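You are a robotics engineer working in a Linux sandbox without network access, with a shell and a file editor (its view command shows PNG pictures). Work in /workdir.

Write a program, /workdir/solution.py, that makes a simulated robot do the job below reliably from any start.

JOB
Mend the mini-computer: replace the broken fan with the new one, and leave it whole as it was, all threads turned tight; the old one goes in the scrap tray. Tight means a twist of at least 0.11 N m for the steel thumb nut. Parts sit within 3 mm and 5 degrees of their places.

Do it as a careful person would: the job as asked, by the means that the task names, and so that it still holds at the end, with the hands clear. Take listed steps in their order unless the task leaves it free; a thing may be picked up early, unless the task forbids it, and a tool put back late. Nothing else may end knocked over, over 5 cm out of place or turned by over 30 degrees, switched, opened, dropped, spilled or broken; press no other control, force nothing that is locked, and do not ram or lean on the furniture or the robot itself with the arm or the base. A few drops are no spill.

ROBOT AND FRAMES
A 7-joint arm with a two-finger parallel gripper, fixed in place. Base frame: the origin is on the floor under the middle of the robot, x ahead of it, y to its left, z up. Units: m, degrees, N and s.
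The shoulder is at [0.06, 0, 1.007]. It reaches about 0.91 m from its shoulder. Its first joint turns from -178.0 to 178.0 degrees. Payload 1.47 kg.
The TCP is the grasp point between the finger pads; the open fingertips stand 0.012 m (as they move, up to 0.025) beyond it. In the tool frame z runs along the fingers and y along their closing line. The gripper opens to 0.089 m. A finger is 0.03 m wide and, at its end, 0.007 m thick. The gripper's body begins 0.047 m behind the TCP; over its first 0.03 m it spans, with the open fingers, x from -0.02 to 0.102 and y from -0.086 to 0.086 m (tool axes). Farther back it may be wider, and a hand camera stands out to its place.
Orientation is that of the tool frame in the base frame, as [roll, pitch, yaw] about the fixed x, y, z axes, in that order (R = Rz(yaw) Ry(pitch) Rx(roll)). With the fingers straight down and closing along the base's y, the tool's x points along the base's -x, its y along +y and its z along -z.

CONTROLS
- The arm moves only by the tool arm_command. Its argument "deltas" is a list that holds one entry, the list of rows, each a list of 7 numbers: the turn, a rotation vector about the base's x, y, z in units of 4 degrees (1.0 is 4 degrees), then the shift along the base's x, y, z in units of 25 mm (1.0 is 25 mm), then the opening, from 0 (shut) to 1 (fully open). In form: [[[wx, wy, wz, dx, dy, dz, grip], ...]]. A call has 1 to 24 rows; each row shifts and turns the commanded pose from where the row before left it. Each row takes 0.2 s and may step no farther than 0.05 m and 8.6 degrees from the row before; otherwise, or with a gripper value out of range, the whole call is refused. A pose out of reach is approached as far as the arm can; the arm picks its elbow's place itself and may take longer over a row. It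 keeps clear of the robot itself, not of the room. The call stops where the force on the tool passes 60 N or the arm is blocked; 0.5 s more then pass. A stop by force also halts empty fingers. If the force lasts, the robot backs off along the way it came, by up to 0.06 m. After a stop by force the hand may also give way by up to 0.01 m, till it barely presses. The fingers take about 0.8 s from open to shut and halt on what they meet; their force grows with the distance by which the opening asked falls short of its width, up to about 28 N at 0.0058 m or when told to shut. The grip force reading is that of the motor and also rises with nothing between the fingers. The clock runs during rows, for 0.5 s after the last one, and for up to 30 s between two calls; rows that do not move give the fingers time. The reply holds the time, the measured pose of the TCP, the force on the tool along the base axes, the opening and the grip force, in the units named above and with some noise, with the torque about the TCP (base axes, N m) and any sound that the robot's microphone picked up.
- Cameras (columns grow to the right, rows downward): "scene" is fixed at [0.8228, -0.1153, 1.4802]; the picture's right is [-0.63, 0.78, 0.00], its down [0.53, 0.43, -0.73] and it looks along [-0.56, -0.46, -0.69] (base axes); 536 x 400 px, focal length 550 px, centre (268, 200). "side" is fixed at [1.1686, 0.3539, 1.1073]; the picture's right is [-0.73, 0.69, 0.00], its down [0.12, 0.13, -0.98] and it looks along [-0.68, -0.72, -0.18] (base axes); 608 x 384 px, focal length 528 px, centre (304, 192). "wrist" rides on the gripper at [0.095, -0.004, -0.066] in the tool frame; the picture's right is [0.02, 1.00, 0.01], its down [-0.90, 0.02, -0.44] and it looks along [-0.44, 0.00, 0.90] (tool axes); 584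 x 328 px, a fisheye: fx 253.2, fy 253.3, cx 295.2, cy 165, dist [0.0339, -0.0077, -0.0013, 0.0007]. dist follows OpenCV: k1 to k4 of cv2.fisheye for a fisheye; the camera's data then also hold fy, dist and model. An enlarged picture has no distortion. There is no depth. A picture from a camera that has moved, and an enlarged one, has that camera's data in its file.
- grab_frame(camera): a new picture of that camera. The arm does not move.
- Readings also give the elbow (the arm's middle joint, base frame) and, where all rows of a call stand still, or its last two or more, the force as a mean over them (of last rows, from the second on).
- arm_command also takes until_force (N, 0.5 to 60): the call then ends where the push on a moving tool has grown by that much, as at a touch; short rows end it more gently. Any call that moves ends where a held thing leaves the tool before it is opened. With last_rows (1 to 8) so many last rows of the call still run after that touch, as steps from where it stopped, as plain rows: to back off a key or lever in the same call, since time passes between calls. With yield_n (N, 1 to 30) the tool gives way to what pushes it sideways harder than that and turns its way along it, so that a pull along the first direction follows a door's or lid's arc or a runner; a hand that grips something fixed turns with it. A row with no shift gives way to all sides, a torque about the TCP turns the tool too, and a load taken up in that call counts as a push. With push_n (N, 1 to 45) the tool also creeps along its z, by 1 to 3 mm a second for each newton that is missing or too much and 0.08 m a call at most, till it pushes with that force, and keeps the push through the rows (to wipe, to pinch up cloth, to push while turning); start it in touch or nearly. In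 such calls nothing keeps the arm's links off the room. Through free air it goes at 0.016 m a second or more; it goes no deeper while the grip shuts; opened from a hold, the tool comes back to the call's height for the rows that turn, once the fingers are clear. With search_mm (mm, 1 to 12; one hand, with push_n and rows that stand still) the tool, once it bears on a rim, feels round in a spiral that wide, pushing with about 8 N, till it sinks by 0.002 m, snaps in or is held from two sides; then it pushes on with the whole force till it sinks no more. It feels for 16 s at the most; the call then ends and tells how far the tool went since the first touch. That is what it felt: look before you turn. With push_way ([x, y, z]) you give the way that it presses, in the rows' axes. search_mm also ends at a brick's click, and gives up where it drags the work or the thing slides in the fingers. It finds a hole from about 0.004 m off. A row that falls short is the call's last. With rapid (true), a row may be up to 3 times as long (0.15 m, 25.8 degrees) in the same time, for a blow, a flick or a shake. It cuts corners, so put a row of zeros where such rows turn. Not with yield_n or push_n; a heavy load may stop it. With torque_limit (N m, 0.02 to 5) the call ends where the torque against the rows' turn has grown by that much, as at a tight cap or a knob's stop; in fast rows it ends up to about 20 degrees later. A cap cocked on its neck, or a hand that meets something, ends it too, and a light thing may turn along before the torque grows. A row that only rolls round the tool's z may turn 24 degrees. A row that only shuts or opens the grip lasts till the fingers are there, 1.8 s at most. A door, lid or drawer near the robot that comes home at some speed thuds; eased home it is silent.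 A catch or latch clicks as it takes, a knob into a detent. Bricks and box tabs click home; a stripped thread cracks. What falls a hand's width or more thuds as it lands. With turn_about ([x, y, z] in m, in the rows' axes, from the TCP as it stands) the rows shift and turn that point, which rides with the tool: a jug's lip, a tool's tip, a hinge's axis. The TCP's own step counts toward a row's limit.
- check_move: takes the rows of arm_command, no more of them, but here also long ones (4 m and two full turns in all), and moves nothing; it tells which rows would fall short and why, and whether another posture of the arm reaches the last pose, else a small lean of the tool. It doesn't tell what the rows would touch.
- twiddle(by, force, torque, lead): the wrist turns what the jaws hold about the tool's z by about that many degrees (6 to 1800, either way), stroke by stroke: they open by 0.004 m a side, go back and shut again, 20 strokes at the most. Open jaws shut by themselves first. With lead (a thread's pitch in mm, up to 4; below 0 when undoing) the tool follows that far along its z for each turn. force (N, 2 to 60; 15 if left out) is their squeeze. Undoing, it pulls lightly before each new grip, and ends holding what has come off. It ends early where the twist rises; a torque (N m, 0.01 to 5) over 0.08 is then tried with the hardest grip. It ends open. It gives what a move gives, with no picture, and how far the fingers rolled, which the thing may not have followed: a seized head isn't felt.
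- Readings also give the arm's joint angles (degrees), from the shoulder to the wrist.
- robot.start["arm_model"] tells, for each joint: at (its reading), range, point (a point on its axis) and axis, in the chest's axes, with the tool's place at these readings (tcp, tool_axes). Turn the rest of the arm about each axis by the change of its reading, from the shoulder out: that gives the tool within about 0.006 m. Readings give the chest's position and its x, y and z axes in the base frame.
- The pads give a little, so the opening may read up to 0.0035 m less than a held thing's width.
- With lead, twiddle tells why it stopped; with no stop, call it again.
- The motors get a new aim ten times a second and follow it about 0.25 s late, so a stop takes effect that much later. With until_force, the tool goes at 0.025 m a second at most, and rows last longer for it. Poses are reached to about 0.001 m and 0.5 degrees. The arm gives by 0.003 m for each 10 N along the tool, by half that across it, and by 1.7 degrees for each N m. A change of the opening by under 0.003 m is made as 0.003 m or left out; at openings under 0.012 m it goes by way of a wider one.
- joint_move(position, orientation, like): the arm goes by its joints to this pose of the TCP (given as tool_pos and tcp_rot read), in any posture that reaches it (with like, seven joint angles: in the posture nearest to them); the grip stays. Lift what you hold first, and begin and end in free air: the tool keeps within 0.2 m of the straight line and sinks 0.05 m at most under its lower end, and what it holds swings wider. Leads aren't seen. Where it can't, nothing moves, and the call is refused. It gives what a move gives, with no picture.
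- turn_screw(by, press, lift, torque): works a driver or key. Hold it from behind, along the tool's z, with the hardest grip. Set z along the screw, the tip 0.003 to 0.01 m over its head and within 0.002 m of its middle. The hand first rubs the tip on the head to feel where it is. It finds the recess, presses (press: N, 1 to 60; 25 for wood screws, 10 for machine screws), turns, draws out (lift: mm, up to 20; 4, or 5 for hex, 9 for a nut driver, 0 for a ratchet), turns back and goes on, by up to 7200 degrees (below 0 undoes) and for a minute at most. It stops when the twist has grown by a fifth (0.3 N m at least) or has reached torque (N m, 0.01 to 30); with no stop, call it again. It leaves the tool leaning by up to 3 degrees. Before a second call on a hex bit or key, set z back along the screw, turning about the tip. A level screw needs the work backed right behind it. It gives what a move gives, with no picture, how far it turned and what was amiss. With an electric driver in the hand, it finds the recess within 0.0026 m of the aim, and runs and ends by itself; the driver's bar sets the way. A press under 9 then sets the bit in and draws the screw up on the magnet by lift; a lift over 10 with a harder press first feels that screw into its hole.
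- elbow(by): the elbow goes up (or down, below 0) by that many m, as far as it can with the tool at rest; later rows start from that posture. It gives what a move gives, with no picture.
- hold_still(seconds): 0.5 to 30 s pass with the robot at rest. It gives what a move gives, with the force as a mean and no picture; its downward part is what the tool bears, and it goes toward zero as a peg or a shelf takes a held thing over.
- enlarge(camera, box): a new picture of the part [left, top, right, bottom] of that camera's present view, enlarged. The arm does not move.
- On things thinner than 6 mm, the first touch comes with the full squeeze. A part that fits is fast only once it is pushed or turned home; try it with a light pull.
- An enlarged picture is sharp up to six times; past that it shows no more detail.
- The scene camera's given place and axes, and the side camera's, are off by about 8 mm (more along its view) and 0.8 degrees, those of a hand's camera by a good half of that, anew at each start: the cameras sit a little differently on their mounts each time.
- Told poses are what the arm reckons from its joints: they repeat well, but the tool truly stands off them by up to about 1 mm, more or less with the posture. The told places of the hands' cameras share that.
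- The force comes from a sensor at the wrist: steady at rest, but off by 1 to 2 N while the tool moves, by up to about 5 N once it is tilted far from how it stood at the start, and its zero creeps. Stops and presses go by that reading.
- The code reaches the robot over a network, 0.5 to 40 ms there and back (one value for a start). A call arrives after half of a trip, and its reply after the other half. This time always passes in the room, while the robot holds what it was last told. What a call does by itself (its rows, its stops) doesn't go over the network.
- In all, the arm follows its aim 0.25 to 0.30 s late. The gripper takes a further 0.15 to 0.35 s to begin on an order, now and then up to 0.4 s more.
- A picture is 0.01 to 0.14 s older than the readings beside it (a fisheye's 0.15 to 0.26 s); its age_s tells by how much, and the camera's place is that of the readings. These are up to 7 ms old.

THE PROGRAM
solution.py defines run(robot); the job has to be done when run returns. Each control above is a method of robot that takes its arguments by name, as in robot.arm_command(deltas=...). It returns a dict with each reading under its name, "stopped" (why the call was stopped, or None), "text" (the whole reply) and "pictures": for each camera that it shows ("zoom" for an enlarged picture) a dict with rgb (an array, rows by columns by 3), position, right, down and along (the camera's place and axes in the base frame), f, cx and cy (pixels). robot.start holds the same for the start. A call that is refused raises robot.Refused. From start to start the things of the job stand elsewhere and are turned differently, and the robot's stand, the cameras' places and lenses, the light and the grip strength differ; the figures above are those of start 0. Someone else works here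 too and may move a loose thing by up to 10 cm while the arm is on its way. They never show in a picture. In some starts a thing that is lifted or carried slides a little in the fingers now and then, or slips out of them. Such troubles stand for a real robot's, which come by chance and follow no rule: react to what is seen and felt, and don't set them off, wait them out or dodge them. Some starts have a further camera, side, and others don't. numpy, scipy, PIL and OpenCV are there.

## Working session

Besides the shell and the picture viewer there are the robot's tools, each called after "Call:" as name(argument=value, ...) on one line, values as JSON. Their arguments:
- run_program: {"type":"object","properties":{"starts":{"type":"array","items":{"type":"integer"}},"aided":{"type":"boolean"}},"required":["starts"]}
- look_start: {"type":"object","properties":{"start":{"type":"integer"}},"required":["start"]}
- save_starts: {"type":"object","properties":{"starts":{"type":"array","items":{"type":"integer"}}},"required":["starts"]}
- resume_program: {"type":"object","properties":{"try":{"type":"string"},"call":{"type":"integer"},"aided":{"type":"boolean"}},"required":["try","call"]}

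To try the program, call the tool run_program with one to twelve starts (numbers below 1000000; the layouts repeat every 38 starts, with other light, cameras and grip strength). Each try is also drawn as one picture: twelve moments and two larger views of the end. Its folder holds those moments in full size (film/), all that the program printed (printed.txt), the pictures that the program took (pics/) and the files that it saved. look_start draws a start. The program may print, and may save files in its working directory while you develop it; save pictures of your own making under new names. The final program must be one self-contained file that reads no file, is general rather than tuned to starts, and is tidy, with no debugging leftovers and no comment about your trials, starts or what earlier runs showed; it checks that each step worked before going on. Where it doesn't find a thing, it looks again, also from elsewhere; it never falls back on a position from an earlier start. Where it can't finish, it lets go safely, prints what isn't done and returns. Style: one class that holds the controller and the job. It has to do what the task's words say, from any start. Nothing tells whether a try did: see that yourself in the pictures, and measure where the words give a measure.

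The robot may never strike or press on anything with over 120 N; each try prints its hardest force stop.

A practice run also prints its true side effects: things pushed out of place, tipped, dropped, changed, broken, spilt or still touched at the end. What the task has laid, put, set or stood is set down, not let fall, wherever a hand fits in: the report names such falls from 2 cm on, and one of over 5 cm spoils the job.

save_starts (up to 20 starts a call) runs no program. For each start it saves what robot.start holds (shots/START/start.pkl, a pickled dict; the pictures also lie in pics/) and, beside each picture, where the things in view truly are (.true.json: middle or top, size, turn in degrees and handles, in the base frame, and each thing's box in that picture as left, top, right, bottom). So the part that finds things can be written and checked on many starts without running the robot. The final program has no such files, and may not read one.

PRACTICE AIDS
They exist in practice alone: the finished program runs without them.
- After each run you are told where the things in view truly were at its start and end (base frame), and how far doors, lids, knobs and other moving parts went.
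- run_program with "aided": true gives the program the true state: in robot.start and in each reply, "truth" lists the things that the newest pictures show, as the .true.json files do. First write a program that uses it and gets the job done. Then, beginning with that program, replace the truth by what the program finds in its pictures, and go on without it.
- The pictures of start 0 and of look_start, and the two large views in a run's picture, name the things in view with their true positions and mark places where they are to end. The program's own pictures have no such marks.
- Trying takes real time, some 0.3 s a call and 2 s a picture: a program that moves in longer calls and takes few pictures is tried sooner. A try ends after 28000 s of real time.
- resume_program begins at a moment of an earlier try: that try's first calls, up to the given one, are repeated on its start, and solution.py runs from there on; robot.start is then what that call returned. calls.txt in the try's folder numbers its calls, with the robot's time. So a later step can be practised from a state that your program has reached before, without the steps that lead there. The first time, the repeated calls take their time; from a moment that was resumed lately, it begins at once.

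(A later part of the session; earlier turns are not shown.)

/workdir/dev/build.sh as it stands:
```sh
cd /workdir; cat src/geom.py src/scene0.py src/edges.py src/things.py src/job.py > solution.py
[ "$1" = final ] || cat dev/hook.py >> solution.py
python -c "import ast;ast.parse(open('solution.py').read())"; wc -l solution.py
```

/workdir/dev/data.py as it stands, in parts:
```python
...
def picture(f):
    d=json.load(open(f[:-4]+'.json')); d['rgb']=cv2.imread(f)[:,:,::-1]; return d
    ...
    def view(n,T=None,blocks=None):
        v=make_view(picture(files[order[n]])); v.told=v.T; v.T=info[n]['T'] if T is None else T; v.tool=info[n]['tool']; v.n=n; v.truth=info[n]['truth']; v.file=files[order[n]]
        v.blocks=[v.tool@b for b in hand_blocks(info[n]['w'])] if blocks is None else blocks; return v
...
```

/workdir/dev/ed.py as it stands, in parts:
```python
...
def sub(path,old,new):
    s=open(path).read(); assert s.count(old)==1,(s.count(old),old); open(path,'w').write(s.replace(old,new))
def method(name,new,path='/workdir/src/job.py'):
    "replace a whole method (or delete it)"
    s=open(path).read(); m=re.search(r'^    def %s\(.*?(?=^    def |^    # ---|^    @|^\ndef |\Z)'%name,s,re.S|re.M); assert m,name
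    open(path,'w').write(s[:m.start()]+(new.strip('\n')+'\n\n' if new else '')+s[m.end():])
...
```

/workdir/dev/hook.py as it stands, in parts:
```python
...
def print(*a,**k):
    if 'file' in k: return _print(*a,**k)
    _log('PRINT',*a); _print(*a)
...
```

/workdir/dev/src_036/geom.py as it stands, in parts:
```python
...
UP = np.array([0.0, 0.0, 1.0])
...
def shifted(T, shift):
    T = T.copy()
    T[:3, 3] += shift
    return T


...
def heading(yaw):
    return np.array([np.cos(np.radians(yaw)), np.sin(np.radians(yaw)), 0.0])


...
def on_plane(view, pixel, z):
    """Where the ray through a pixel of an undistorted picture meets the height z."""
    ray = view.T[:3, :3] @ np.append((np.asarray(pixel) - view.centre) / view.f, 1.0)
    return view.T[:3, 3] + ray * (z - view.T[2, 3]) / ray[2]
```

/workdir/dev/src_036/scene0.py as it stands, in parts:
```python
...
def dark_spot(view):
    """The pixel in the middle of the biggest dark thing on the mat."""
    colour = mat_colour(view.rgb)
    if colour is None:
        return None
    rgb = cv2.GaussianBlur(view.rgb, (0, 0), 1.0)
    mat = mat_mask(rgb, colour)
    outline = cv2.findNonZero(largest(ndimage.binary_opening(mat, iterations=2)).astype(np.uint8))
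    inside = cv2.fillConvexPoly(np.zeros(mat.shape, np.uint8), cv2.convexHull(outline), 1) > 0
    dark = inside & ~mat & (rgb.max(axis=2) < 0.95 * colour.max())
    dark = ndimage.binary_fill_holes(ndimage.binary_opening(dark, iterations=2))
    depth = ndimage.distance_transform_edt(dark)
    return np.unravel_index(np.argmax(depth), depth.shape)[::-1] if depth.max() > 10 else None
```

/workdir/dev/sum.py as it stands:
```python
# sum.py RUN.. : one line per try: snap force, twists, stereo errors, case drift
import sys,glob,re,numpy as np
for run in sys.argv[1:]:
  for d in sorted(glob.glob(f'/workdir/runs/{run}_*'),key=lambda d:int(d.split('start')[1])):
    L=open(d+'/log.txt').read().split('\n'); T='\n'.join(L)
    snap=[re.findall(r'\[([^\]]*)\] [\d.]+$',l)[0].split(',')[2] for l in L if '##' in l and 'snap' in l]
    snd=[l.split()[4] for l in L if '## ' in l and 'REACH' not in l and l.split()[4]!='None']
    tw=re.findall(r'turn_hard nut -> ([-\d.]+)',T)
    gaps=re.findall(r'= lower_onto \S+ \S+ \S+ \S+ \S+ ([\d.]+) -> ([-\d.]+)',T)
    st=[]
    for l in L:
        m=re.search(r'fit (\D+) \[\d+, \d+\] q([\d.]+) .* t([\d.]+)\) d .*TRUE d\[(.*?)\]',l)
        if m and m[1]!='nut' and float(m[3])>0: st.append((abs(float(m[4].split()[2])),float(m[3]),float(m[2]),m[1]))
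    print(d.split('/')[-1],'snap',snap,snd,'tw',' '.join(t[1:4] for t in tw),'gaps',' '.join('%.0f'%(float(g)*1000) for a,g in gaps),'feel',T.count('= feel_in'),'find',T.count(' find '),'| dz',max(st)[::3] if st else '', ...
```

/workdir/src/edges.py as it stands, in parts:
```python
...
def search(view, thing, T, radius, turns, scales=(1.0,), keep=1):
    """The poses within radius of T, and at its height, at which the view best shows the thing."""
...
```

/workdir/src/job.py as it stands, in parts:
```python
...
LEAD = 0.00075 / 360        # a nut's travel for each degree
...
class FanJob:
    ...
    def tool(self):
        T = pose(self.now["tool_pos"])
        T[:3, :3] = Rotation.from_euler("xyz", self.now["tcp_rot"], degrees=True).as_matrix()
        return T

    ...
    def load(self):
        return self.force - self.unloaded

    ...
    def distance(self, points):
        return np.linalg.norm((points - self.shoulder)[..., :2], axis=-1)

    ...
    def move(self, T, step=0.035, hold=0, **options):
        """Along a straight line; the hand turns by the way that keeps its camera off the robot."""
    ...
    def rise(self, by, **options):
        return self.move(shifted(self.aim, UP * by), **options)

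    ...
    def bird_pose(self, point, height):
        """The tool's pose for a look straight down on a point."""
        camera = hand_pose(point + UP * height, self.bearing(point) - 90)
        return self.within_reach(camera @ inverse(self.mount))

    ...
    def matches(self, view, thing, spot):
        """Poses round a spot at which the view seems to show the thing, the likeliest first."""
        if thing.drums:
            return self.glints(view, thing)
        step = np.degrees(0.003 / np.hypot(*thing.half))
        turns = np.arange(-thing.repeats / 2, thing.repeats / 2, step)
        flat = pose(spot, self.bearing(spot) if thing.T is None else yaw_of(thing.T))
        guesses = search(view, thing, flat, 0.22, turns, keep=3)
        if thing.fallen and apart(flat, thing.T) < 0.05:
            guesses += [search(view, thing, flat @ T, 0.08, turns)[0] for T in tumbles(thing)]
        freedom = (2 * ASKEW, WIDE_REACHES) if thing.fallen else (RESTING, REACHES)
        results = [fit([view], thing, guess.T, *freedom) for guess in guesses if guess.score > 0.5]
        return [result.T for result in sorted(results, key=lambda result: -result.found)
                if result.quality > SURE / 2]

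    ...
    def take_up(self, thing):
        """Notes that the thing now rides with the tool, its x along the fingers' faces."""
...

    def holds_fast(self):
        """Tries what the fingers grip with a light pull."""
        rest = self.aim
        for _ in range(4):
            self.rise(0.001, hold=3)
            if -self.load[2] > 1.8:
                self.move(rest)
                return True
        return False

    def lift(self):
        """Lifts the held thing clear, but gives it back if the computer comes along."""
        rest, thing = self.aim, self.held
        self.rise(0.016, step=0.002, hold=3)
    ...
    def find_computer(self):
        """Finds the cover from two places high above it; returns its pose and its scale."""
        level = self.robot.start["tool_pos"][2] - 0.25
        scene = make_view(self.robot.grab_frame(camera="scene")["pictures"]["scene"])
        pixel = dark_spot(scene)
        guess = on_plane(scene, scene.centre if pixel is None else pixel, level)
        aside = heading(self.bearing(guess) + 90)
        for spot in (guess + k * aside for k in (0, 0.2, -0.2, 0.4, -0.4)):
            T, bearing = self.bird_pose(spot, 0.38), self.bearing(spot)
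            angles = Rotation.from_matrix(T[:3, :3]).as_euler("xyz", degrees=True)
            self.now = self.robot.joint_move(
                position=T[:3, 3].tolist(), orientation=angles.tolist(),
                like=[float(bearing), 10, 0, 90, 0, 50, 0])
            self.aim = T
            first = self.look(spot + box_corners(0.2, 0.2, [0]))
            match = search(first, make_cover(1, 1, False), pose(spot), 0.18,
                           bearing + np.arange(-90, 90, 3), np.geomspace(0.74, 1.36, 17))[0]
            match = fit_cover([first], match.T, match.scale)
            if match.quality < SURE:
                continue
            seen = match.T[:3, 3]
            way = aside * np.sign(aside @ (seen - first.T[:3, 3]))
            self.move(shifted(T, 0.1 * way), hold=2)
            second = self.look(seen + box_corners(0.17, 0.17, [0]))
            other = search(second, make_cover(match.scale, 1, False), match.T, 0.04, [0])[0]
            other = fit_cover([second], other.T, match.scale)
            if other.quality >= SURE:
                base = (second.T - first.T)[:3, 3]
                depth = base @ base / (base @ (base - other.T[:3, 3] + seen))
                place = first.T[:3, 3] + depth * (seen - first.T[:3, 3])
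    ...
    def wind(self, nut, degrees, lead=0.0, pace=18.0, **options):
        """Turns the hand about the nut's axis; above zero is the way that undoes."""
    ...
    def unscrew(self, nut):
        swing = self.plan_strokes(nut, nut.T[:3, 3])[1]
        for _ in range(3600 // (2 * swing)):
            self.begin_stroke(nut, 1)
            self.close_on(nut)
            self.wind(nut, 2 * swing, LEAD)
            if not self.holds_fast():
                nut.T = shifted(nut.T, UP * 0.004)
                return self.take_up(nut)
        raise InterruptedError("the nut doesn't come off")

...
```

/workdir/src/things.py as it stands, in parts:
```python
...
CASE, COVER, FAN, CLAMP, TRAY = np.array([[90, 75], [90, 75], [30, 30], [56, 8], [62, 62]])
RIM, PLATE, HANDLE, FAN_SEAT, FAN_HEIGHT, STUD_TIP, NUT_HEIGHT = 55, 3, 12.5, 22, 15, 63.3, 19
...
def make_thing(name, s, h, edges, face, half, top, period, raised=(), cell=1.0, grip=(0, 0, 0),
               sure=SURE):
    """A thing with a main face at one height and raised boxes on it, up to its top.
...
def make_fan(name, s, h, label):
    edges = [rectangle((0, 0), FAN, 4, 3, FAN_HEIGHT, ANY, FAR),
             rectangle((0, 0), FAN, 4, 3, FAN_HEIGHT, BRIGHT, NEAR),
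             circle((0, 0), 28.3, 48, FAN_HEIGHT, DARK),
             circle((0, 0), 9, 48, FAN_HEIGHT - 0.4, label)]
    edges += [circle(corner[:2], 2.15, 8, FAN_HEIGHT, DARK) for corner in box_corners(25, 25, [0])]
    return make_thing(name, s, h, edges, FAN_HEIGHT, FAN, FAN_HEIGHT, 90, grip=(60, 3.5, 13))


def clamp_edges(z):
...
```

```bash
cd /workdir && cat > dev/cling.py <<'EOF'
import glob,re,numpy as np,collections,sys
N=collections.Counter()
for d in sorted(glob.glob('/workdir/runs/0*')):
    if int(d[14:17])<int(sys.argv[1]): continue
    try: L=open(d+'/log.txt').read().split('\n')
    except: continue
    name=None
    for i,l in enumerate(L):
        m=re.search(r'= take_up (.*) -> None in_hand \[\s*(\S+)',l)
        if m: name=m[1]; off=m[2]
        m=re.search(r'= lower_onto \((\S+) (\S+) (\S+) y(\S+)',l)
        if m and any(' release ' in x for x in L[i+1:i+3]):
            g=np.array([float(m[1]),float(m[2])]); best=None
            for x in L[i+1:]:
                k=re.search(r'fit %s \[.*? \((\S+) (\S+) \S+ y(\S+).*TRUE d\[(.*?)\] dyaw (\S+) tilt (\d+)'%name,x)
                if k:
                    p=np.array([float(k[1]),float(k[2])]); t=p+np.array(k[4].split()[:2],float)
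                    if name=='nut' and np.linalg.norm(p-g)>22: continue
                    best=np.linalg.norm(t-g),k[6]; break
            if best:
                N[name]+=1
                if best[0]>3.5 or best[1]!='0': print(d[14:],l.split()[0],name,'off',off,'moved %.1f'%best[0],'tilt',best[1],re.search(r'F\[.*',l)[0])
print(N)
EOF
python dev/cling.py 29
```

```text
029_start14 657.7 new fan off 0.64 moved 4.6 tilt 0 F[-0.3 -0.3  0.3] Tq[0.04, -0.01, 0.0] w53.6 ff27
030_start6 503.0 nut off 0.16 moved 90.9 tilt 0 F[-0.4 -0.3  0.7] Tq[0.04, -0.05, 0.0] w16.8 ff28
032_start30 878.0 nut off 0.35 moved 7.2 tilt 90 F[0.  0.  0.4] Tq[0.0, 0.02, -0.01] w18.0 ff28
032_start30 921.1 nut off -7.55 moved 10.2 tilt 0 F[-0.5 -0.7  1.2] Tq[0.01, -0.02, -0.02] w15.9 ff28
032_start34 621.1 cover off 0.5 moved 4.7 tilt 0 F[ 0.3 -0.3  0.6] Tq[0.03, -0.02, 0.0] w10.3 ff28
032_start34 671.9 clamp off 0.75 moved 4.7 tilt 0 F[ 0.6 -0.2  1. ] Tq[0.03, 0.12, -0.02] w12.3 ff28
032_start34 735.2 broken fan off 1.41 moved 3.7 tilt 0 F[0.  0.  0.6] Tq[0.03, 0.03, -0.02] w62.7 ff27
032_start34 796.8 new fan off 1.23 moved 3.6 tilt 0 F[ 0.3 -0.5  1. ] Tq[0.13, 0.06, -0.02] w62.7 ff28
032_start34 927.8 cover off -0.27 moved 4.9 tilt 0 F[ 0.1 -0.3  0.8] Tq[0.04, -0.04, -0.02] w10.3 ff28
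035_start54 679.5 nut off -2.06 moved 83.9 tilt 0 F[0.5 0.  1.2] Tq[0.02, 0.1, 0.01] w14.7 ff28
035_start74 696.1 clamp off 0.21 moved 67.4 tilt 0 F[ 0.3 -0.1  0.1] Tq[0.01, 0.08, 0.05] w12.9 ff28
047_start103 272.9 nut off -0.19 moved 4.1 tilt 0 F[ 0.2 -0.2  1.1] Tq[0.02, 0.02, -0.01] w17.1 ff28
047_start84 740.7 broken fan off -11.69 moved 13.5 tilt 0 F[0.  0.4 0.8] Tq[0.06, -0.01, 0.02] w62.7 ff28
047_start85 794.2 new fan off -11.76 moved 7.8 tilt 7 F[-0.2 -0.5 -0.6] Tq[-0.07, 0.05, -0.01] w60.0 ff28
Counter({'cover': 90, 'nut': 87, 'broken fan': 46, 'new fan': 46, 'clamp': 45})
```

```bash
cd /workdir && cat > /tmp/e.py <<'EOF'
exec(open('/workdir/dev/ed.py').read())
SC='/workdir/src/scene0.py'
sub(TH,'''    return make_thing(name, s, h, edges, FAN_HEIGHT, FAN, FAN_HEIGHT, 90, grip=(60, 3.5, 13))
''','''    return make_thing(name, s, h, edges, FAN_HEIGHT, FAN, FAN_HEIGHT, 90,
                      grip=(60, 3.5, 0, 13, -13))
''')
method('holds_fast','''
    def holds_fast(self):
        """Tries what the fingers grip with a light pull."""
        rest, start = self.aim, self.tool[2, 3]
        for _ in range(15):
            self.rise(0.001, hold=3)
            if -self.load[2] > 1.8:
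                break
            if self.tool[2, 3] > start + 0.0035:
                return False
        self.move(rest)
        return True
''')
sub(J,'''                nut.T = shifted(nut.T, UP * 0.004)
                return self.take_up(nut)
''','''                nut.T = shifted(nut.T, UP * (self.aim - rest)[2, 3])
                self.take_up(nut)
                return self.lift()
''')
sub(J,'''            self.wind(nut, 2 * swing, LEAD)
''','''            self.wind(nut, 2 * swing, LEAD)
            rest = self.aim
''')
sub(J,'''        guesses = search(view, thing, flat, 0.22, turns, keep=3)
''','''        guesses = [guess for level in {0, thing.home[2, 3]}
                   for guess in search(view, thing, shifted(flat, UP * level), 0.22, turns, keep=3)]
''')
sub(J,'''        aside = heading(self.bearing(guess) + 90)
        for spot in (guess + k * aside for k in (0, 0.2, -0.2, 0.4, -0.4)):
            T, bearing = self.bird_pose(spot, 0.38), self.bearing(spot)
''','''        arc = [(*self.shoulder[:2], level) + 0.6 * heading(self.bearing(guess) + turn)
               for turn in (0, 20, -20, 40, -40)]
        for spot in [guess] * int(0.4 < self.distance(guess) < 0.8) + arc:
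            T, bearing = self.bird_pose(spot, 0.38), self.bearing(spot)
''')
sub(J,'''            seen = match.T[:3, 3]
''','''            seen, aside = match.T[:3, 3], heading(bearing + 90)
''')
sub(SC,'''    depth = ndimage.distance_transform_edt(dark)
    return np.unravel_index(np.argmax(depth), depth.shape)[::-1] if depth.max() > 10 else None
''','''    off_centre = np.linalg.norm(np.dstack(np.indices(dark.shape)[::-1]) - view.centre, axis=2)
    merit = ndimage.distance_transform_edt(dark) / (1 + (2.5 * off_centre / len(dark)) ** 4)
    return np.unravel_index(merit.argmax(), merit.shape)[::-1] if merit.max() > 6 else view.centre
''')
sub(SC,'''    if colour is None:
        return None
''','''    if colour is None:
        return view.centre
''')
sub(SC,"The pixel in the middle of the biggest dark thing on the mat.","A pixel of the big dark thing on the mat, towards the middle of the picture.")
sub(J,'''        pixel = dark_spot(scene)
        guess = on_plane(scene, scene.centre if pixel is None else pixel, level)
''','''        guess = on_plane(scene, dark_spot(scene), level)
''')
EOF
python /tmp/e.py; sh dev/build.sh; python dev/lint.py; python dev/dark.py
```

```text
1845 solution.py
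no such attr set()
long lines []
60
[[  0.012   7.577   0.008   0.503]
 [  0.186  76.709   0.034   0.625]
 [  0.257 111.084   0.061   0.705]
 [  0.354 142.398   0.095   0.713]]
[]
```

Call:
run_program(starts=[80,84], aided=true)

```text
start 80: the program ran to its end; ended at 1183 s after 835 calls; force stops 0; side effects: none; picture: runs/048_start80/film.png
truly, at the start (base frame, m): new fan middle [0.17, -0.416, 0.744], turned -31.0 degrees; vented cover middle [0.318, -0.571, 0.797], turned -177.0 degrees; steel thumb nut middle [0.383, -0.513, 0.798], turned -177.0 degrees; steel thumb nut middle [0.253, -0.629, 0.799], turned 21.0 degrees; scrap top [0.128, -0.607, 0.741], turned 125.0 degrees
truly, at the end (base frame, m): new fan middle [0.338, -0.568, 0.763], turned 3.0 degrees; vented cover middle [0.318, -0.569, 0.797], turned -177.0 degrees; steel thumb nut middle [0.383, -0.511, 0.798], turned -56.0 degrees; steel thumb nut middle [0.253, -0.627, 0.798], turned 94.0 degrees; broken fan middle [0.129, -0.607, 0.748], turned 125.0 degrees; scrap top [0.128, -0.607, 0.741], turned 125.0 degrees; mini computer middle [0.318, -0.569, 0.766], turned -177.0 degrees; scrap tray middle [0.128, -0.607, 0.75], turned 125.0 degrees; leaflet middle [0.374, -0.827, 0.864], turned -179.0 degrees; white plug middle [-0.106, -0.529, 0.742], turned -34.0 degrees
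Done.
t 1183.1 calls 835

start 84: the program ran to its end; ended at 1340 s after 910 calls; force stops 0; side effects: none; picture: runs/048_start84/film.png
truly, at the start (base frame, m): new fan middle [0.065, -0.358, 0.788], turned -106.0 degrees; vented cover middle [0.317, -0.501, 0.852], turned -170.0 degrees; steel thumb nut middle [0.383, -0.428, 0.853], turned -170.0 degrees; steel thumb nut middle [0.251, -0.575, 0.853], turned -170.0 degrees; scrap top [0.128, -0.547, 0.785], turned -87.0 degrees; mini computer middle [0.317, -0.501, 0.814], turned -170.0 degrees; scrap tray middle [0.128, -0.547, 0.794], turned -87.0 degrees
truly, at the end (base frame, m): new fan middle [0.339, -0.497, 0.812], turned 10.0 degrees; vented cover middle [0.316, -0.502, 0.852], turned -171.0 degrees; steel thumb nut middle [0.382, -0.427, 0.853], turned -41.0 degrees; steel thumb nut middle [0.251, -0.575, 0.853], turned -67.0 degrees; broken fan middle [0.127, -0.543, 0.793], turned 93.0 degrees; scrap top [0.128, -0.547, 0.785], turned -87.0 degrees; mini computer middle [0.317, -0.501, 0.814], turned -170.0 degrees; scrap tray middle [0.128, -0.547, 0.794], turned -87.0 degrees; leaflet middle [0.202, -0.816, 0.92], turned -168.0 degrees
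Done.
t 1340.4 calls 910
```

```bash
cd /workdir && awk '/unscrew nut/{c=1} c' runs/048_start80/log.txt | grep -E "holds_fast|close_on|take_up|wind nut 2|lift" | sed -E 's/ +/ /g' | cut -c1-150 | head -6; python dev/sum.py 048 | cut -c1-130; cp -r src dev/src_048; sh dev/build.sh final; python dev/lint.py
```

```text
 136.5 = close_on nut -> None tool (382.6 -513.1 820.6 y-165.6 t0.1) F[ 0.21 -0.54 0.44] Tq[0.19, -0.01, 0.02] w15.2 ff27
 139.6 = wind nut 216 0.0000 -> False tool (383.6 -512.3 821.1 y50.6 t0.2) F[1.1 0.2 2.7] Tq[0.12, 0.07, 0.02] w15.2 ff28
 144.4 = holds_fast -> True tool (383.2 -512.0 821.1 y50.4 t0.1) F[0.8 2.8 3. ] Tq[0.15, 0.0, 0.02] w15.2 ff28
 152.3 = close_on nut -> None tool (383.1 -512.7 820.4 y-165.7 t0.3) F[-0.16 0.68 -0.01] Tq[0.11, 0.01, 0.01] w15.7 ff27
 155.6 = wind nut 216 0.0000 -> False tool (382.8 -513.0 820.8 y50.6 t0.3) F[0. 0.1 2.2] Tq[0.1, 0.05, 0.01] w15.7 ff28
 159.0 = holds_fast -> True tool (382.8 -513.0 820.8 y50.4 t0.3) F[-0.7 0.9 1.1] Tq[0.1, 0.04, 0.02] w15.7 ff28
048_start80 snap [' -1.3'] ['pop', 'snap'] tw .16 .18 .17 gaps -1 -1 0 1 0 -1 -0 0 3 3 feel 0 find 1 | dz (1.4, 'cover') t 7.2 q (
048_start84 snap [' 12.7'] ['pop', 'snap'] tw .28 .27 gaps -1 -1 0 -0 1 -0 1 -0 4 4 feel 0 find 1 | dz (1.2, 'clamp') t 0.8 q (0.7
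1754 solution.py
no such attr set()
long lines []
```

Call:
run_program(starts=[200,201,202,203,204,205,206,207,208,209,210,211])

```text
start 200: the program ran to its end; ended at 1229 s after 827 calls; force stops 0; side effects: none; picture: runs/049_start200/film.png
truly, at the start (base frame, m): new fan middle [0.239, -0.613, 0.807], turned 128.0 degrees; vented cover middle [0.41, -0.516, 0.867], turned 168.0 degrees; steel thumb nut middle [0.502, -0.47, 0.868], turned 168.0 degrees; steel thumb nut middle [0.318, -0.562, 0.868], turned 168.0 degrees; scrap top [0.166, -0.422, 0.804], turned 20.0 degrees; scrap tray middle [0.166, -0.422, 0.812], turned 20.0 degrees; black plug middle [-0.108, -0.355, 0.806], turned -90.0 degrees; white plug middle [-0.12, -0.414, 0.805], turned -102.0 degrees; mini computer middle [0.41, -0.516, 0.831], turned 168.0 degrees
truly, at the end (base frame, m): new fan middle [0.434, -0.518, 0.829], turned -102.0 degrees; vented cover middle [0.41, -0.513, 0.867], turned 168.0 degrees; steel thumb nut middle [0.502, -0.467, 0.868], turned -138.0 degrees; steel thumb nut middle [0.319, -0.559, 0.868], turned -152.0 degrees; broken fan middle [0.165, -0.421, 0.811], turned 110.0 degrees; scrap top [0.166, -0.422, 0.804], turned 20.0 degrees; mini computer middle [0.41, -0.513, 0.831], turned 168.0 degrees; leaflet middle [0.314, -0.821, 0.941], turned 176.0 degrees; scrap tray middle [0.166, -0.422, 0.812], turned 20.0 degrees
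Done.

start 201: the program ran to its end; ended at 1263 s after 863 calls; force stops 0; side effects: none; picture: runs/049_start201/film.png
truly, at the start (base frame, m): new fan middle [0.183, -0.388, 0.706], turned -26.0 degrees; vented cover middle [0.466, -0.465, 0.764], turned -175.0 degrees; steel thumb nut middle [0.532, -0.403, 0.764], turned -175.0 degrees; steel thumb nut middle [0.4, -0.527, 0.764], turned -175.0 degrees; scrap top [0.276, -0.522, 0.702], turned 131.0 degrees; scrap tray middle [0.276, -0.522, 0.71], turned 131.0 degrees; black plug middle [-0.011, -0.368, 0.704], turned -83.0 degrees; white plug middle [-0.019, -0.459, 0.704], turned -118.0 degrees; mini computer middle [0.466, -0.465, 0.729], turned -175.0 degrees
truly, at the end (base frame, m): new fan middle [0.487, -0.462, 0.727], turned 95.0 degrees; vented cover middle [0.467, -0.464, 0.764], turned -175.0 degrees; steel thumb nut middle [0.532, -0.402, 0.764], turned -32.0 degrees; steel thumb nut middle [0.4, -0.526, 0.764], turned 13.0 degrees; broken fan middle [0.275, -0.522, 0.71], turned 131.0 degrees; scrap top [0.276, -0.522, 0.702], turned 131.0 degrees; mini computer middle [0.466, -0.464, 0.729], turned -175.0 degrees; scrap tray middle [0.276, -0.522, 0.71], turned 131.0 degrees; leaflet middle [0.392, -0.773, 0.822], turned 168.0 degrees
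Done.

start 202: the program ran to its end; ended at 1310 s after 882 calls; force stops 0; side effects: none; picture: runs/049_start202/film.png
truly, at the start (base frame, m): new fan middle [0.188, -0.387, 0.808], turned -4.0 degrees; vented cover middle [0.443, -0.504, 0.872], turned -180.0 degrees; steel thumb nut middle [0.517, -0.444, 0.873], turned -180.0 degrees; steel thumb nut middle [0.368, -0.563, 0.873], turned -180.0 degrees; scrap top [0.154, -0.582, 0.805], turned 162.0 degrees; black plug middle [-0.084, -0.329, 0.807], turned -90.0 degrees; scrap tray middle [0.154, -0.582, 0.815], turned 162.0 degrees; white plug middle [-0.142, -0.462, 0.806], turned -97.0 degrees; mini computer middle [0.443, -0.504, 0.834], turned -180.0 degrees
truly, at the end (base frame, m): new fan middle [0.465, -0.501, 0.831], turned 90.0 degrees; vented cover middle [0.442, -0.501, 0.872], turned 180.0 degrees; steel thumb nut middle [0.517, -0.442, 0.873], turned -87.0 degrees; steel thumb nut middle [0.368, -0.561, 0.873], turned -55.0 degrees; broken fan middle [0.156, -0.579, 0.813], turned 72.0 degrees; scrap top [0.154, -0.582, 0.805], turned 162.0 degrees; mini computer middle [0.443, -0.501, 0.834], turned -180.0 degrees; scrap tray middle [0.154, -0.582, 0.815], turned 162.0 degrees; leaflet middle [0.509, -0.796, 0.943], turned 173.0 degrees
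Done.

start 203: the program ran to its end; ended at 1284 s after 890 calls; force stops 0; side effects: none; picture: runs/049_start203/film.png
truly, at the start (base frame, m): new fan middle [0.179, -0.667, 0.694], turned 165.0 degrees; vented cover middle [0.321, -0.549, 0.757], turned 164.0 degrees; steel thumb nut middle [0.4, -0.517, 0.758], turned 164.0 degrees; steel thumb nut middle [0.243, -0.581, 0.758], turned 164.0 degrees; scrap top [0.117, -0.536, 0.69], turned -4.0 degrees; mini computer middle [0.321, -0.549, 0.72], turned 164.0 degrees; scrap tray middle [0.117, -0.536, 0.698], turned -4.0 degrees
truly, at the end (base frame, m): new fan middle [0.341, -0.553, 0.717], turned -106.0 degrees; vented cover middle [0.321, -0.547, 0.757], turned 163.0 degrees; steel thumb nut middle [0.4, -0.516, 0.758], turned 12.0 degrees; steel thumb nut middle [0.243, -0.579, 0.758], turned 65.0 degrees; broken fan middle [0.117, -0.535, 0.698], turned 86.0 degrees; scrap top [0.117, -0.537, 0.69], turned -4.0 degrees; mini computer middle [0.322, -0.547, 0.72], turned 163.0 degrees; scrap tray middle [0.117, -0.537, 0.698], turned -4.0 degrees; leaflet middle [0.248, -0.86, 0.815], turned 171.0 degrees; white plug middle [-0.111, -0.422, 0.692], turned -151.0 degrees
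Done.

start 204: the program ran to its end; ended at 1205 s after 834 calls; force stops 0; side effects: none; picture: runs/049_start204/film.png
truly, at the start (base frame, m): new fan middle [-0.005, -0.445, 0.761], turned 29.0 degrees; vented cover middle [0.339, -0.5, 0.819], turned -177.0 degrees; steel thumb nut middle [0.402, -0.444, 0.82], turned -177.0 degrees; steel thumb nut middle [0.275, -0.556, 0.82], turned -177.0 degrees; scrap top [0.127, -0.585, 0.758], turned -177.0 degrees; mini computer middle [0.339, -0.5, 0.785], turned -177.0 degrees; scrap tray middle [0.127, -0.585, 0.765], turned -177.0 degrees; leaflet middle [0.402, -0.787, 0.879], turned -164.0 degrees
truly, at the end (base frame, m): new fan middle [0.36, -0.498, 0.782], turned 92.0 degrees; vented cover middle [0.34, -0.499, 0.819], turned -178.0 degrees; steel thumb nut middle [0.404, -0.444, 0.82], turned -68.0 degrees; steel thumb nut middle [0.276, -0.555, 0.82], turned -63.0 degrees; broken fan middle [0.127, -0.585, 0.765], turned 93.0 degrees; scrap top [0.127, -0.585, 0.758], turned -177.0 degrees; mini computer middle [0.34, -0.499, 0.785], turned -178.0 degrees; scrap tray middle [0.127, -0.585, 0.765], turned -177.0 degrees; leaflet middle [0.402, -0.787, 0.879], turned -164.0 degrees
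Done.

start 205: the program ran to its end; ended at 1497 s after 1025 calls; force stops 0; side effects: none; picture: runs/049_start205/film.png
truly, at the start (base frame, m): new fan middle [0.241, -0.264, 0.766], turned -124.0 degrees; vented cover middle [0.547, -0.124, 0.821], turned -155.0 degrees; steel thumb nut middle [0.585, -0.049, 0.822], turned 143.0 degrees; steel thumb nut middle [0.51, -0.199, 0.822], turned 137.0 degrees; scrap top [0.386, -0.266, 0.763], turned 25.0 degrees; scrap tray middle [0.386, -0.266, 0.771], turned 25.0 degrees; white plug middle [0.094, -0.42, 0.765], turned -102.0 degrees; black plug middle [0.083, -0.354, 0.765], turned -47.0 degrees
truly, at the end (base frame, m): new fan middle [0.565, -0.117, 0.786], turned -63.0 degrees; vented cover middle [0.547, -0.126, 0.821], turned -153.0 degrees; steel thumb nut middle [0.583, -0.049, 0.821], turned -62.0 degrees; steel thumb nut middle [0.512, -0.202, 0.821], turned -100.0 degrees; broken fan middle [0.386, -0.266, 0.77], turned 115.0 degrees; scrap top [0.387, -0.266, 0.763], turned 25.0 degrees; mini computer middle [0.547, -0.125, 0.788], turned -153.0 degrees; leaflet middle [0.671, -0.34, 0.887], turned -136.0 degrees; scrap tray middle [0.387, -0.266, 0.771], turned 25.0 degrees
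Disturbed: the nut's thread doesn't catch
Done.

start 206: the program ran to its end; ended at 1831 s after 1125 calls; force stops 0; side effects: none; picture: runs/049_start206/film.png
truly, at the start (base frame, m): new fan middle [0.388, -0.509, 0.7], turned 107.0 degrees; vented cover middle [0.4, -0.62, 0.755], turned -172.0 degrees; steel thumb nut middle [0.457, -0.56, 0.756], turned -172.0 degrees; steel thumb nut middle [0.343, -0.681, 0.757], turned 4.0 degrees; scrap top [0.22, -0.662, 0.697], turned -139.0 degrees; black plug middle [-0.057, -0.465, 0.699], turned -92.0 degrees; white plug middle [-0.084, -0.539, 0.698], turned -141.0 degrees
truly, at the end (base frame, m): new fan middle [0.419, -0.615, 0.72], turned -172.0 degrees; vented cover middle [0.4, -0.618, 0.755], turned -172.0 degrees; steel thumb nut middle [0.456, -0.557, 0.756], turned 44.0 degrees; steel thumb nut middle [0.343, -0.679, 0.756], turned -62.0 degrees; broken fan middle [0.22, -0.662, 0.704], turned 131.0 degrees; scrap top [0.22, -0.662, 0.697], turned -139.0 degrees; mini computer middle [0.4, -0.618, 0.722], turned -172.0 degrees; scrap tray middle [0.22, -0.662, 0.705], turned -139.0 degrees; leaflet middle [0.308, -0.91, 0.816], turned 165.0 degrees
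Done.

start 207: the program ran to its end; ended at 1464 s after 899 calls; force stops 0; side effects: none; picture: runs/049_start207/film.png
truly, at the start (base frame, m): new fan middle [0.145, -0.733, 0.728], turned 6.0 degrees; vented cover middle [0.337, -0.624, 0.788], turned 156.0 degrees; steel thumb nut middle [0.439, -0.597, 0.789], turned -84.0 degrees; steel thumb nut middle [0.235, -0.651, 0.789], turned 151.0 degrees; scrap top [0.084, -0.584, 0.724], turned -94.0 degrees; white plug middle [-0.151, -0.479, 0.726], turned -125.0 degrees; black plug middle [-0.177, -0.395, 0.727], turned -94.0 degrees; scrap tray middle [0.084, -0.584, 0.733], turned -94.0 degrees
truly, at the end (base frame, m): new fan middle [0.365, -0.625, 0.75], turned 65.0 degrees; vented cover middle [0.343, -0.614, 0.788], turned 156.0 degrees; steel thumb nut middle [0.445, -0.589, 0.788], turned 175.0 degrees; steel thumb nut middle [0.24, -0.64, 0.788], turned -19.0 degrees; broken fan middle [0.083, -0.581, 0.732], turned 86.0 degrees; scrap top [0.084, -0.584, 0.724], turned -94.0 degrees; mini computer middle [0.343, -0.614, 0.752], turned 155.0 degrees; scrap tray middle [0.084, -0.584, 0.733], turned -94.0 degrees; leaflet middle [0.224, -0.897, 0.859], turned 176.0 degrees
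Done.

start 208: the program ran to its end; ended at 1246 s after 853 calls; force stops 0; side effects: none; picture: runs/049_start208/film.png
truly, at the start (base frame, m): new fan middle [0.216, -0.362, 0.719], turned -155.0 degrees; vented cover middle [0.452, -0.506, 0.784], turned 176.0 degrees; steel thumb nut middle [0.535, -0.449, 0.785], turned 176.0 degrees; steel thumb nut middle [0.37, -0.563, 0.785], turned 176.0 degrees; scrap top [0.243, -0.516, 0.715], turned 113.0 degrees; scrap tray middle [0.243, -0.516, 0.723], turned 113.0 degrees; mini computer middle [0.452, -0.506, 0.746], turned 176.0 degrees; black plug middle [-0.06, -0.327, 0.717], turned -90.0 degrees; white plug middle [-0.08, -0.414, 0.716], turned -121.0 degrees; leaflet middle [0.305, -0.742, 0.847], turned -179.0 degrees
truly, at the end (base frame, m): new fan middle [0.476, -0.507, 0.743], turned -94.0 degrees; vented cover middle [0.452, -0.507, 0.784], turned 176.0 degrees; steel thumb nut middle [0.534, -0.449, 0.785], turned 4.0 degrees; steel thumb nut middle [0.37, -0.563, 0.785], turned 37.0 degrees; broken fan middle [0.243, -0.514, 0.723], turned 113.0 degrees; scrap top [0.243, -0.516, 0.715], turned 113.0 degrees; mini computer middle [0.452, -0.506, 0.746], turned 176.0 degrees; leaflet middle [0.305, -0.742, 0.847], turned -179.0 degrees; scrap tray middle [0.243, -0.516, 0.723], turned 113.0 degrees
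Done.

start 209: the program ran to its end; ended at 1231 s after 850 calls; force stops 0; side effects: none; picture: runs/049_start209/film.png
truly, at the start (base frame, m): new fan middle [0.353, -0.334, 0.741], turned -179.0 degrees; vented cover middle [0.384, -0.475, 0.799], turned 170.0 degrees; steel thumb nut middle [0.457, -0.435, 0.8], turned 170.0 degrees; steel thumb nut middle [0.312, -0.514, 0.8], turned -35.0 degrees; scrap top [0.217, -0.576, 0.737], turned 10.0 degrees; mini computer middle [0.384, -0.475, 0.764], turned 170.0 degrees; scrap tray middle [0.217, -0.576, 0.745], turned 10.0 degrees; white plug middle [-0.043, -0.42, 0.739], turned -65.0 degrees; black plug middle [-0.098, -0.378, 0.739], turned -84.0 degrees
truly, at the end (base frame, m): new fan middle [0.403, -0.476, 0.762], turned -99.0 degrees; vented cover middle [0.383, -0.473, 0.799], turned 170.0 degrees; steel thumb nut middle [0.457, -0.433, 0.8], turned -36.0 degrees; steel thumb nut middle [0.312, -0.512, 0.8], turned -66.0 degrees; broken fan middle [0.217, -0.576, 0.744], turned 100.0 degrees; scrap top [0.217, -0.576, 0.737], turned 10.0 degrees; mini computer middle [0.384, -0.473, 0.764], turned 170.0 degrees; scrap tray middle [0.217, -0.576, 0.745], turned 10.0 degrees; leaflet middle [0.345, -0.821, 0.859], turned 170.0 degrees; white plug middle [-0.043, -0.42, 0.739], turned -65.0 degrees
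Done.

start 210: the program ran to its end; ended at 1375 s after 928 calls; force stops 0; side effects: none; picture: runs/049_start210/film.png
truly, at the start (base frame, m): new fan middle [0.436, -0.314, 0.725], turned -113.0 degrees; vented cover middle [0.475, -0.455, 0.782], turned 166.0 degrees; steel thumb nut middle [0.56, -0.416, 0.782], turned -91.0 degrees; steel thumb nut middle [0.391, -0.494, 0.782], turned 166.0 degrees; scrap top [0.282, -0.357, 0.722], turned 108.0 degrees; scrap tray middle [0.282, -0.357, 0.731], turned 108.0 degrees; white plug middle [0.064, -0.438, 0.724], turned -46.0 degrees; black plug middle [-0.006, -0.335, 0.724], turned -85.0 degrees; mini computer middle [0.475, -0.455, 0.748], turned 166.0 degrees
truly, at the end (base frame, m): new fan middle [0.496, -0.458, 0.746], turned 166.0 degrees; vented cover middle [0.475, -0.453, 0.782], turned 166.0 degrees; steel thumb nut middle [0.56, -0.414, 0.782], turned -130.0 degrees; steel thumb nut middle [0.391, -0.492, 0.782], turned -46.0 degrees; broken fan middle [0.282, -0.355, 0.729], turned 108.0 degrees; scrap top [0.282, -0.357, 0.722], turned 108.0 degrees; mini computer middle [0.475, -0.453, 0.748], turned 166.0 degrees; scrap tray middle [0.282, -0.357, 0.731], turned 108.0 degrees; leaflet middle [0.443, -0.726, 0.844], turned -169.0 degrees; white plug middle [0.064, -0.438, 0.724], turned -46.0 degrees
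Done.

start 211: the program ran to its end; ended at 1290 s after 868 calls; force stops 0; side effects: none; picture: runs/049_start211/film.png
truly, at the start (base frame, m): new fan middle [0.259, -0.351, 0.731], turned -69.0 degrees; vented cover middle [0.404, -0.482, 0.792], turned -161.0 degrees; steel thumb nut middle [0.453, -0.405, 0.792], turned -161.0 degrees; steel thumb nut middle [0.354, -0.558, 0.792], turned -161.0 degrees; scrap top [0.199, -0.53, 0.727], turned -2.0 degrees; mini computer middle [0.404, -0.482, 0.756], turned -161.0 degrees
truly, at the end (base frame, m): new fan middle [0.422, -0.474, 0.753], turned 19.0 degrees; vented cover middle [0.402, -0.481, 0.792], turned -162.0 degrees; steel thumb nut middle [0.451, -0.405, 0.792], turned -81.0 degrees; steel thumb nut middle [0.353, -0.557, 0.792], turned 139.0 degrees; broken fan middle [0.2, -0.527, 0.735], turned 88.0 degrees; scrap top [0.199, -0.53, 0.727], turned -2.0 degrees; leaflet middle [0.322, -0.725, 0.849], turned -174.0 degrees; mini computer middle [0.402, -0.481, 0.756], turned -161.0 degrees; scrap tray middle [0.199, -0.53, 0.735], turned -2.0 degrees
Done.
```

```bash
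cd /workdir; cp solution.py dev/final_049.py; sh dev/build.sh; ls runs/049_start207
```

```text
1845 solution.py
calls.txt
film
film.png
pics
printed.txt
solution.py
```

Call:
run_program(starts=[205,207], aided=true)

```text
start 205: the program ran to its end; ended at 1242 s after 849 calls; force stops 0; side effects: none; picture: runs/050_start205/film.png
truly, at the start (base frame, m): new fan middle [0.241, -0.264, 0.766], turned -124.0 degrees; vented cover middle [0.547, -0.124, 0.821], turned -155.0 degrees; steel thumb nut middle [0.585, -0.049, 0.822], turned 143.0 degrees; steel thumb nut middle [0.51, -0.199, 0.822], turned 137.0 degrees; scrap top [0.386, -0.266, 0.763], turned 25.0 degrees; scrap tray middle [0.386, -0.266, 0.771], turned 25.0 degrees; white plug middle [0.094, -0.42, 0.765], turned -102.0 degrees; black plug middle [0.083, -0.354, 0.765], turned -47.0 degrees
truly, at the end (base frame, m): new fan middle [0.564, -0.116, 0.786], turned -64.0 degrees; vented cover middle [0.546, -0.124, 0.821], turned -154.0 degrees; steel thumb nut middle [0.583, -0.049, 0.821], turned -60.0 degrees; steel thumb nut middle [0.51, -0.2, 0.821], turned -103.0 degrees; broken fan middle [0.387, -0.266, 0.77], turned 115.0 degrees; scrap top [0.387, -0.266, 0.763], turned 25.0 degrees; mini computer middle [0.546, -0.124, 0.788], turned -154.0 degrees; scrap tray middle [0.387, -0.266, 0.771], turned 25.0 degrees; leaflet middle [0.671, -0.34, 0.887], turned -136.0 degrees
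Done.
t 1241.7 calls 849

start 207: the program ran to its end; ended at 1443 s after 897 calls; force stops 0; side effects: none; picture: runs/050_start207/film.png
truly, at the start (base frame, m): new fan middle [0.145, -0.733, 0.728], turned 6.0 degrees; vented cover middle [0.337, -0.624, 0.788], turned 156.0 degrees; steel thumb nut middle [0.439, -0.597, 0.789], turned -84.0 degrees; steel thumb nut middle [0.235, -0.651, 0.789], turned 151.0 degrees; scrap top [0.084, -0.584, 0.724], turned -94.0 degrees; white plug middle [-0.151, -0.479, 0.726], turned -125.0 degrees; black plug middle [-0.177, -0.395, 0.727], turned -94.0 degrees; scrap tray middle [0.084, -0.584, 0.733], turned -94.0 degrees
truly, at the end (base frame, m): new fan middle [0.359, -0.634, 0.75], turned 66.0 degrees; vented cover middle [0.338, -0.623, 0.788], turned 156.0 degrees; steel thumb nut middle [0.44, -0.597, 0.788], turned 171.0 degrees; steel thumb nut middle [0.235, -0.65, 0.788], turned -21.0 degrees; broken fan middle [0.084, -0.581, 0.732], turned 87.0 degrees; scrap top [0.084, -0.584, 0.724], turned -93.0 degrees; mini computer middle [0.338, -0.624, 0.752], turned 156.0 degrees; scrap tray middle [0.084, -0.584, 0.733], turned -93.0 degrees; leaflet middle [0.224, -0.897, 0.859], turned 176.0 degrees
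Done.
t 1443.1 calls 897
```

View /workdir/runs/049_start205/film.png

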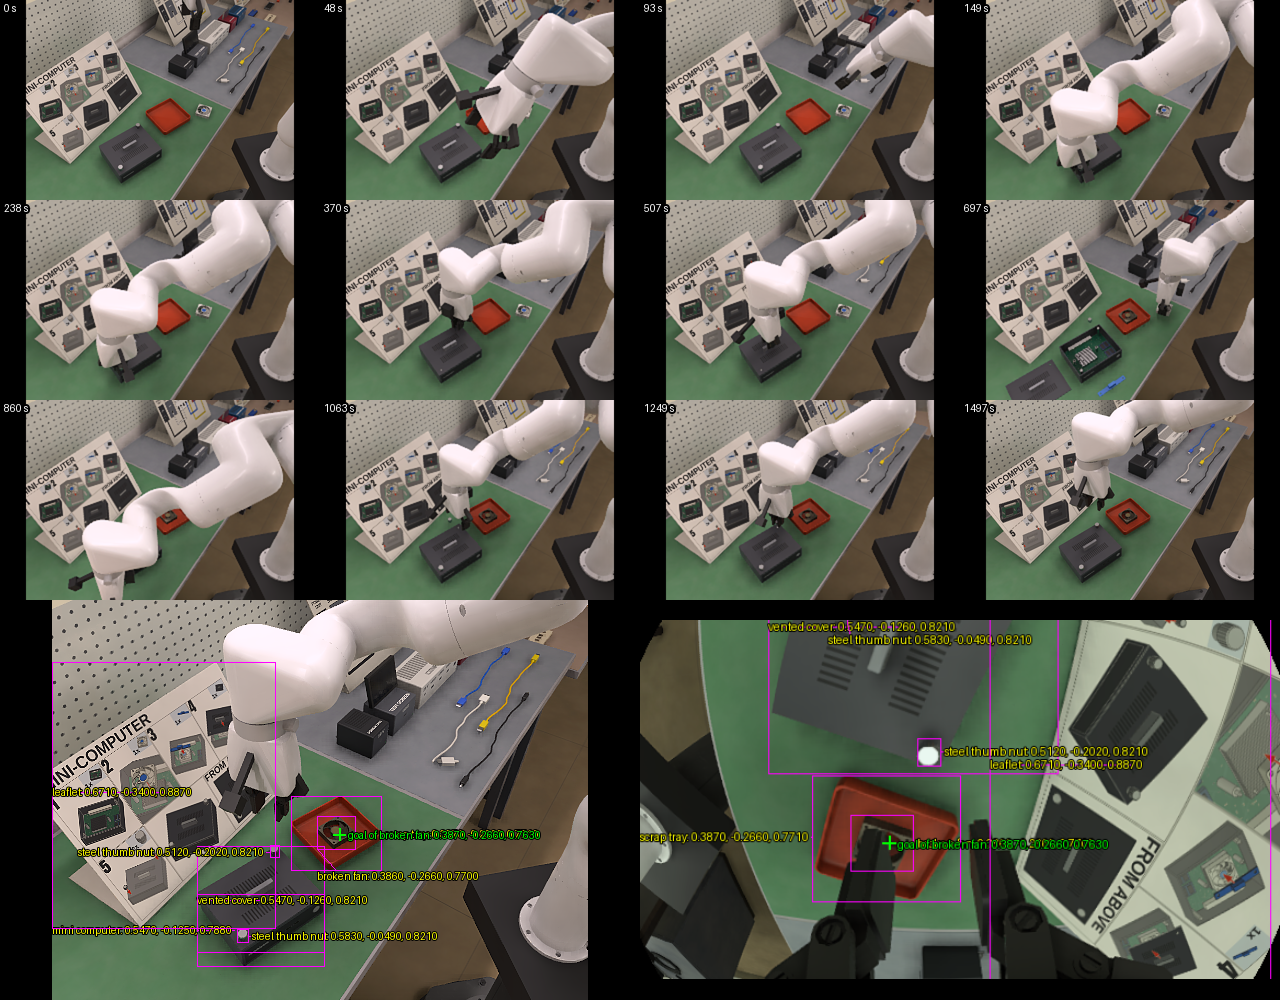

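```bash
cd /workdir && sh dev/build.sh final && cmp solution.py dev/final_049.py; python dev/sum.py 050 | cut -c1-120; grep -E "enlarge" runs/049_start205/calls.txt | awk '$2>880{printf "%s:%s ",$1,$2}'; echo; ls runs/049_start205/pics | tail -4; sed -n 1,40p dev/data.py | cut -c1-220; awk '/start_nut/{c=1} c' runs/050_start205/log.txt | grep -E "stud|check_hold|lower_onto|holds_fast" | sed -E 's/ +/ /g' | cut -c1-190
```

```text
1754 solution.py
050_start205 snap [' 15.9'] ['pop', 'snap'] tw .23 .25 gaps -1 -1 -0 -0 -1 -1 1 0 4 4 feel 0 find 1 | dz (0.9, 'new fan'
050_start207 snap [' 16.1'] ['pop', 'snap'] tw .23 .25 gaps -1 -1 0 0 0 -0 1 -0 3 3 feel 0 find 1 | dz (1.1, 'clamp') t 
643:883.3 650:894.9 733:1051.2 736:1053.7 741:1059.7 748:1065.6 762:1082.2 769:1092.6 790:1125.5 810:1157.1 831:1189.7 851:1221.1 871:1252.5 891:1283.9 910:1308.5 913:1311.0 918:1317.0 924:1321.8 937:1337.3 944:1347.7 
985_zoom.json
985_zoom.png
998_zoom.json
998_zoom.png
import glob, json, pickle, os, sys, time
SURE=0.6
def load_src(*names):
    for n in names: exec(compile(open(f'/workdir/src/{n}.py').read(),n,'exec'),globals())
load_src('geom','scene0','edges','things')
def picture(f):
    d=json.load(open(f[:-4]+'.json')); d['rgb']=cv2.imread(f)[:,:,::-1]; return d
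def survey(s,run='012'):
    d=f'/workdir/runs/{run}_start{s}'; meta=pickle.load(open(d+'/meta.pkl','rb'))
    fs=[f for f in sorted(glob.glob(d+'/pics/*.png')) if '/000_' not in f]
    out=[]
    for m,f in zip(meta,fs):
        v=make_view(picture(f),blocks=[m['tool']@b for b in hand_blocks(m['w'])]); v.tool=m['tool']; v.tag=m['tag']; v.truth=m['truth']; v.meta=m; v.file=f; out.append(v)
    return out
def truth(vs,name):
    for v in vs:
        r=[t for t in v.truth if t['name']==name]
        if len(r)==(2 if 'nut' in name else 1): return r if 'nut' in name else r[0]
def rect(v,T,hx,hy,res):
    xs=np.arange(-hx,hx,res)+res/2; ys=np.arange(hy,-hy,-res)-res/2
    X,Y=np.meshgrid(xs,ys); px=project(v,apply(T,np.dstack([X,Y,0*X]))).astype(np.float32)
    return cv2.remap(v.rgb,px[...,0],px[...,1],cv2.INTER_CUBIC)
def ticks(im,hx,hy,res,step=0.01):
    im=np.ascontiguousarray(im[:,:,::-1])
    for k in range(-20,21):
        c=int(round((k*step+hx)/res)); r=int(round((hy-k*step)/res))
        cv2.line(im,(c,0),(c,12),(0,255,255)); cv2.putText(im,str(round(k*step*1000)),(c-8,24),0,0.4,(0,255,255))
        cv2.line(im,(0,r),(12,r),(0,255,255)); cv2.putText(im,str(round(k*step*1000)),(14,r+4),0,0.4,(0,255,255))
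        for j in range(-20,21): cv2.circle(im,(c,int(round((hy-j*step)/res))),1,(0,255,255),-1)
    return im
STARTS=[0,1,2,3,9,15,17,20,29,31,32,34]
def old(run,n):
    f=glob.glob(f'/workdir/runs/{run}_start0/pic{n:02d}*.pkl')[0]; d=pickle.load(open(f,'rb'))
    T=pose(d['p']); T[:3,:3]=d['R']; v=make_view(d['pic']); v.tool=T; v.truth=d['truth']; v.file=f; return v

def draw(v,thing,T,k=1,crop=None,im=None):
    if im is None: im=cv2.resize(np.ascontiguousarray(v.rgb[:,:,::-1]),None,fx=k,fy=k,interpolation=cv2.INTER_CUBIC)
    sh=in_sight(v,thing,T,v.T)
    if len(sh):
        px=project(v,apply(T,sh[:,:3]))
 888.9 = check_hold view645 -> None in_hand [ 0.05 0.13 -32.63 0.14 0.07 0.03]
 888.9 search stud 645 ['0.83 (583.8 -47.6 812.4 y102.8 t0.0)'] from (584.3 -47.8 812.4 y102.8 t0.0) 0.0s
 888.9 fit stud [645] q0.91 n29 (583.8 -47.6 812.4 y102.8 t0.0) d [0.01 0.01 0. 0. 0. 0. ] 
 896.6 = lower_onto (583.8 -47.6 812.4 y102.8 t0.0) 0.0078 -> 0.0038 tool (583.6 -47.6 848.9 y102.9 t0.1) F[-0.4 0.1 0.7] Tq[0.02, -0.04, 0.0] w15.1 ff28
 906.1 = holds_fast -> True tool (583.6 -48.3 848.5 y-112.8 t0.1) F[-0.9 -2.5 -0.2] Tq[-0.02, -0.05, 0.0] w15.1 ff28
1086.5 = check_hold view765 -> None in_hand [ -0.43 0.16 -32.12 0.04 0.51 -0. ]
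1086.5 search stud 765 ['0.74 (510.5 -198.9 812.4 y84.2 t0.0)'] from (509.5 -198.1 812.4 y84.2 t0.0) 0.0s
1086.5 fit stud [765] q0.65 n13 (510.5 -199.2 812.4 y84.2 t0.0) d [-0.32 -0.01 0. 0. 0. 0. ] 
1092.2 = lower_onto (510.5 -199.2 812.4 y84.2 t0.0) 0.0078 -> 0.0038 tool (509.9 -199.8 848.4 y84.4 t0.6) F[-0.4 -1.4 0.4] Tq[0.06, 0.03, 0.0] w14.3 ff27
1103.2 = holds_fast -> True tool (509.5 -200.1 848.0 y-131.6 t0.9) F[-2.7 -2.7 1.4] Tq[-0.07, -0.01, 0.0] w14.8 ff27
```

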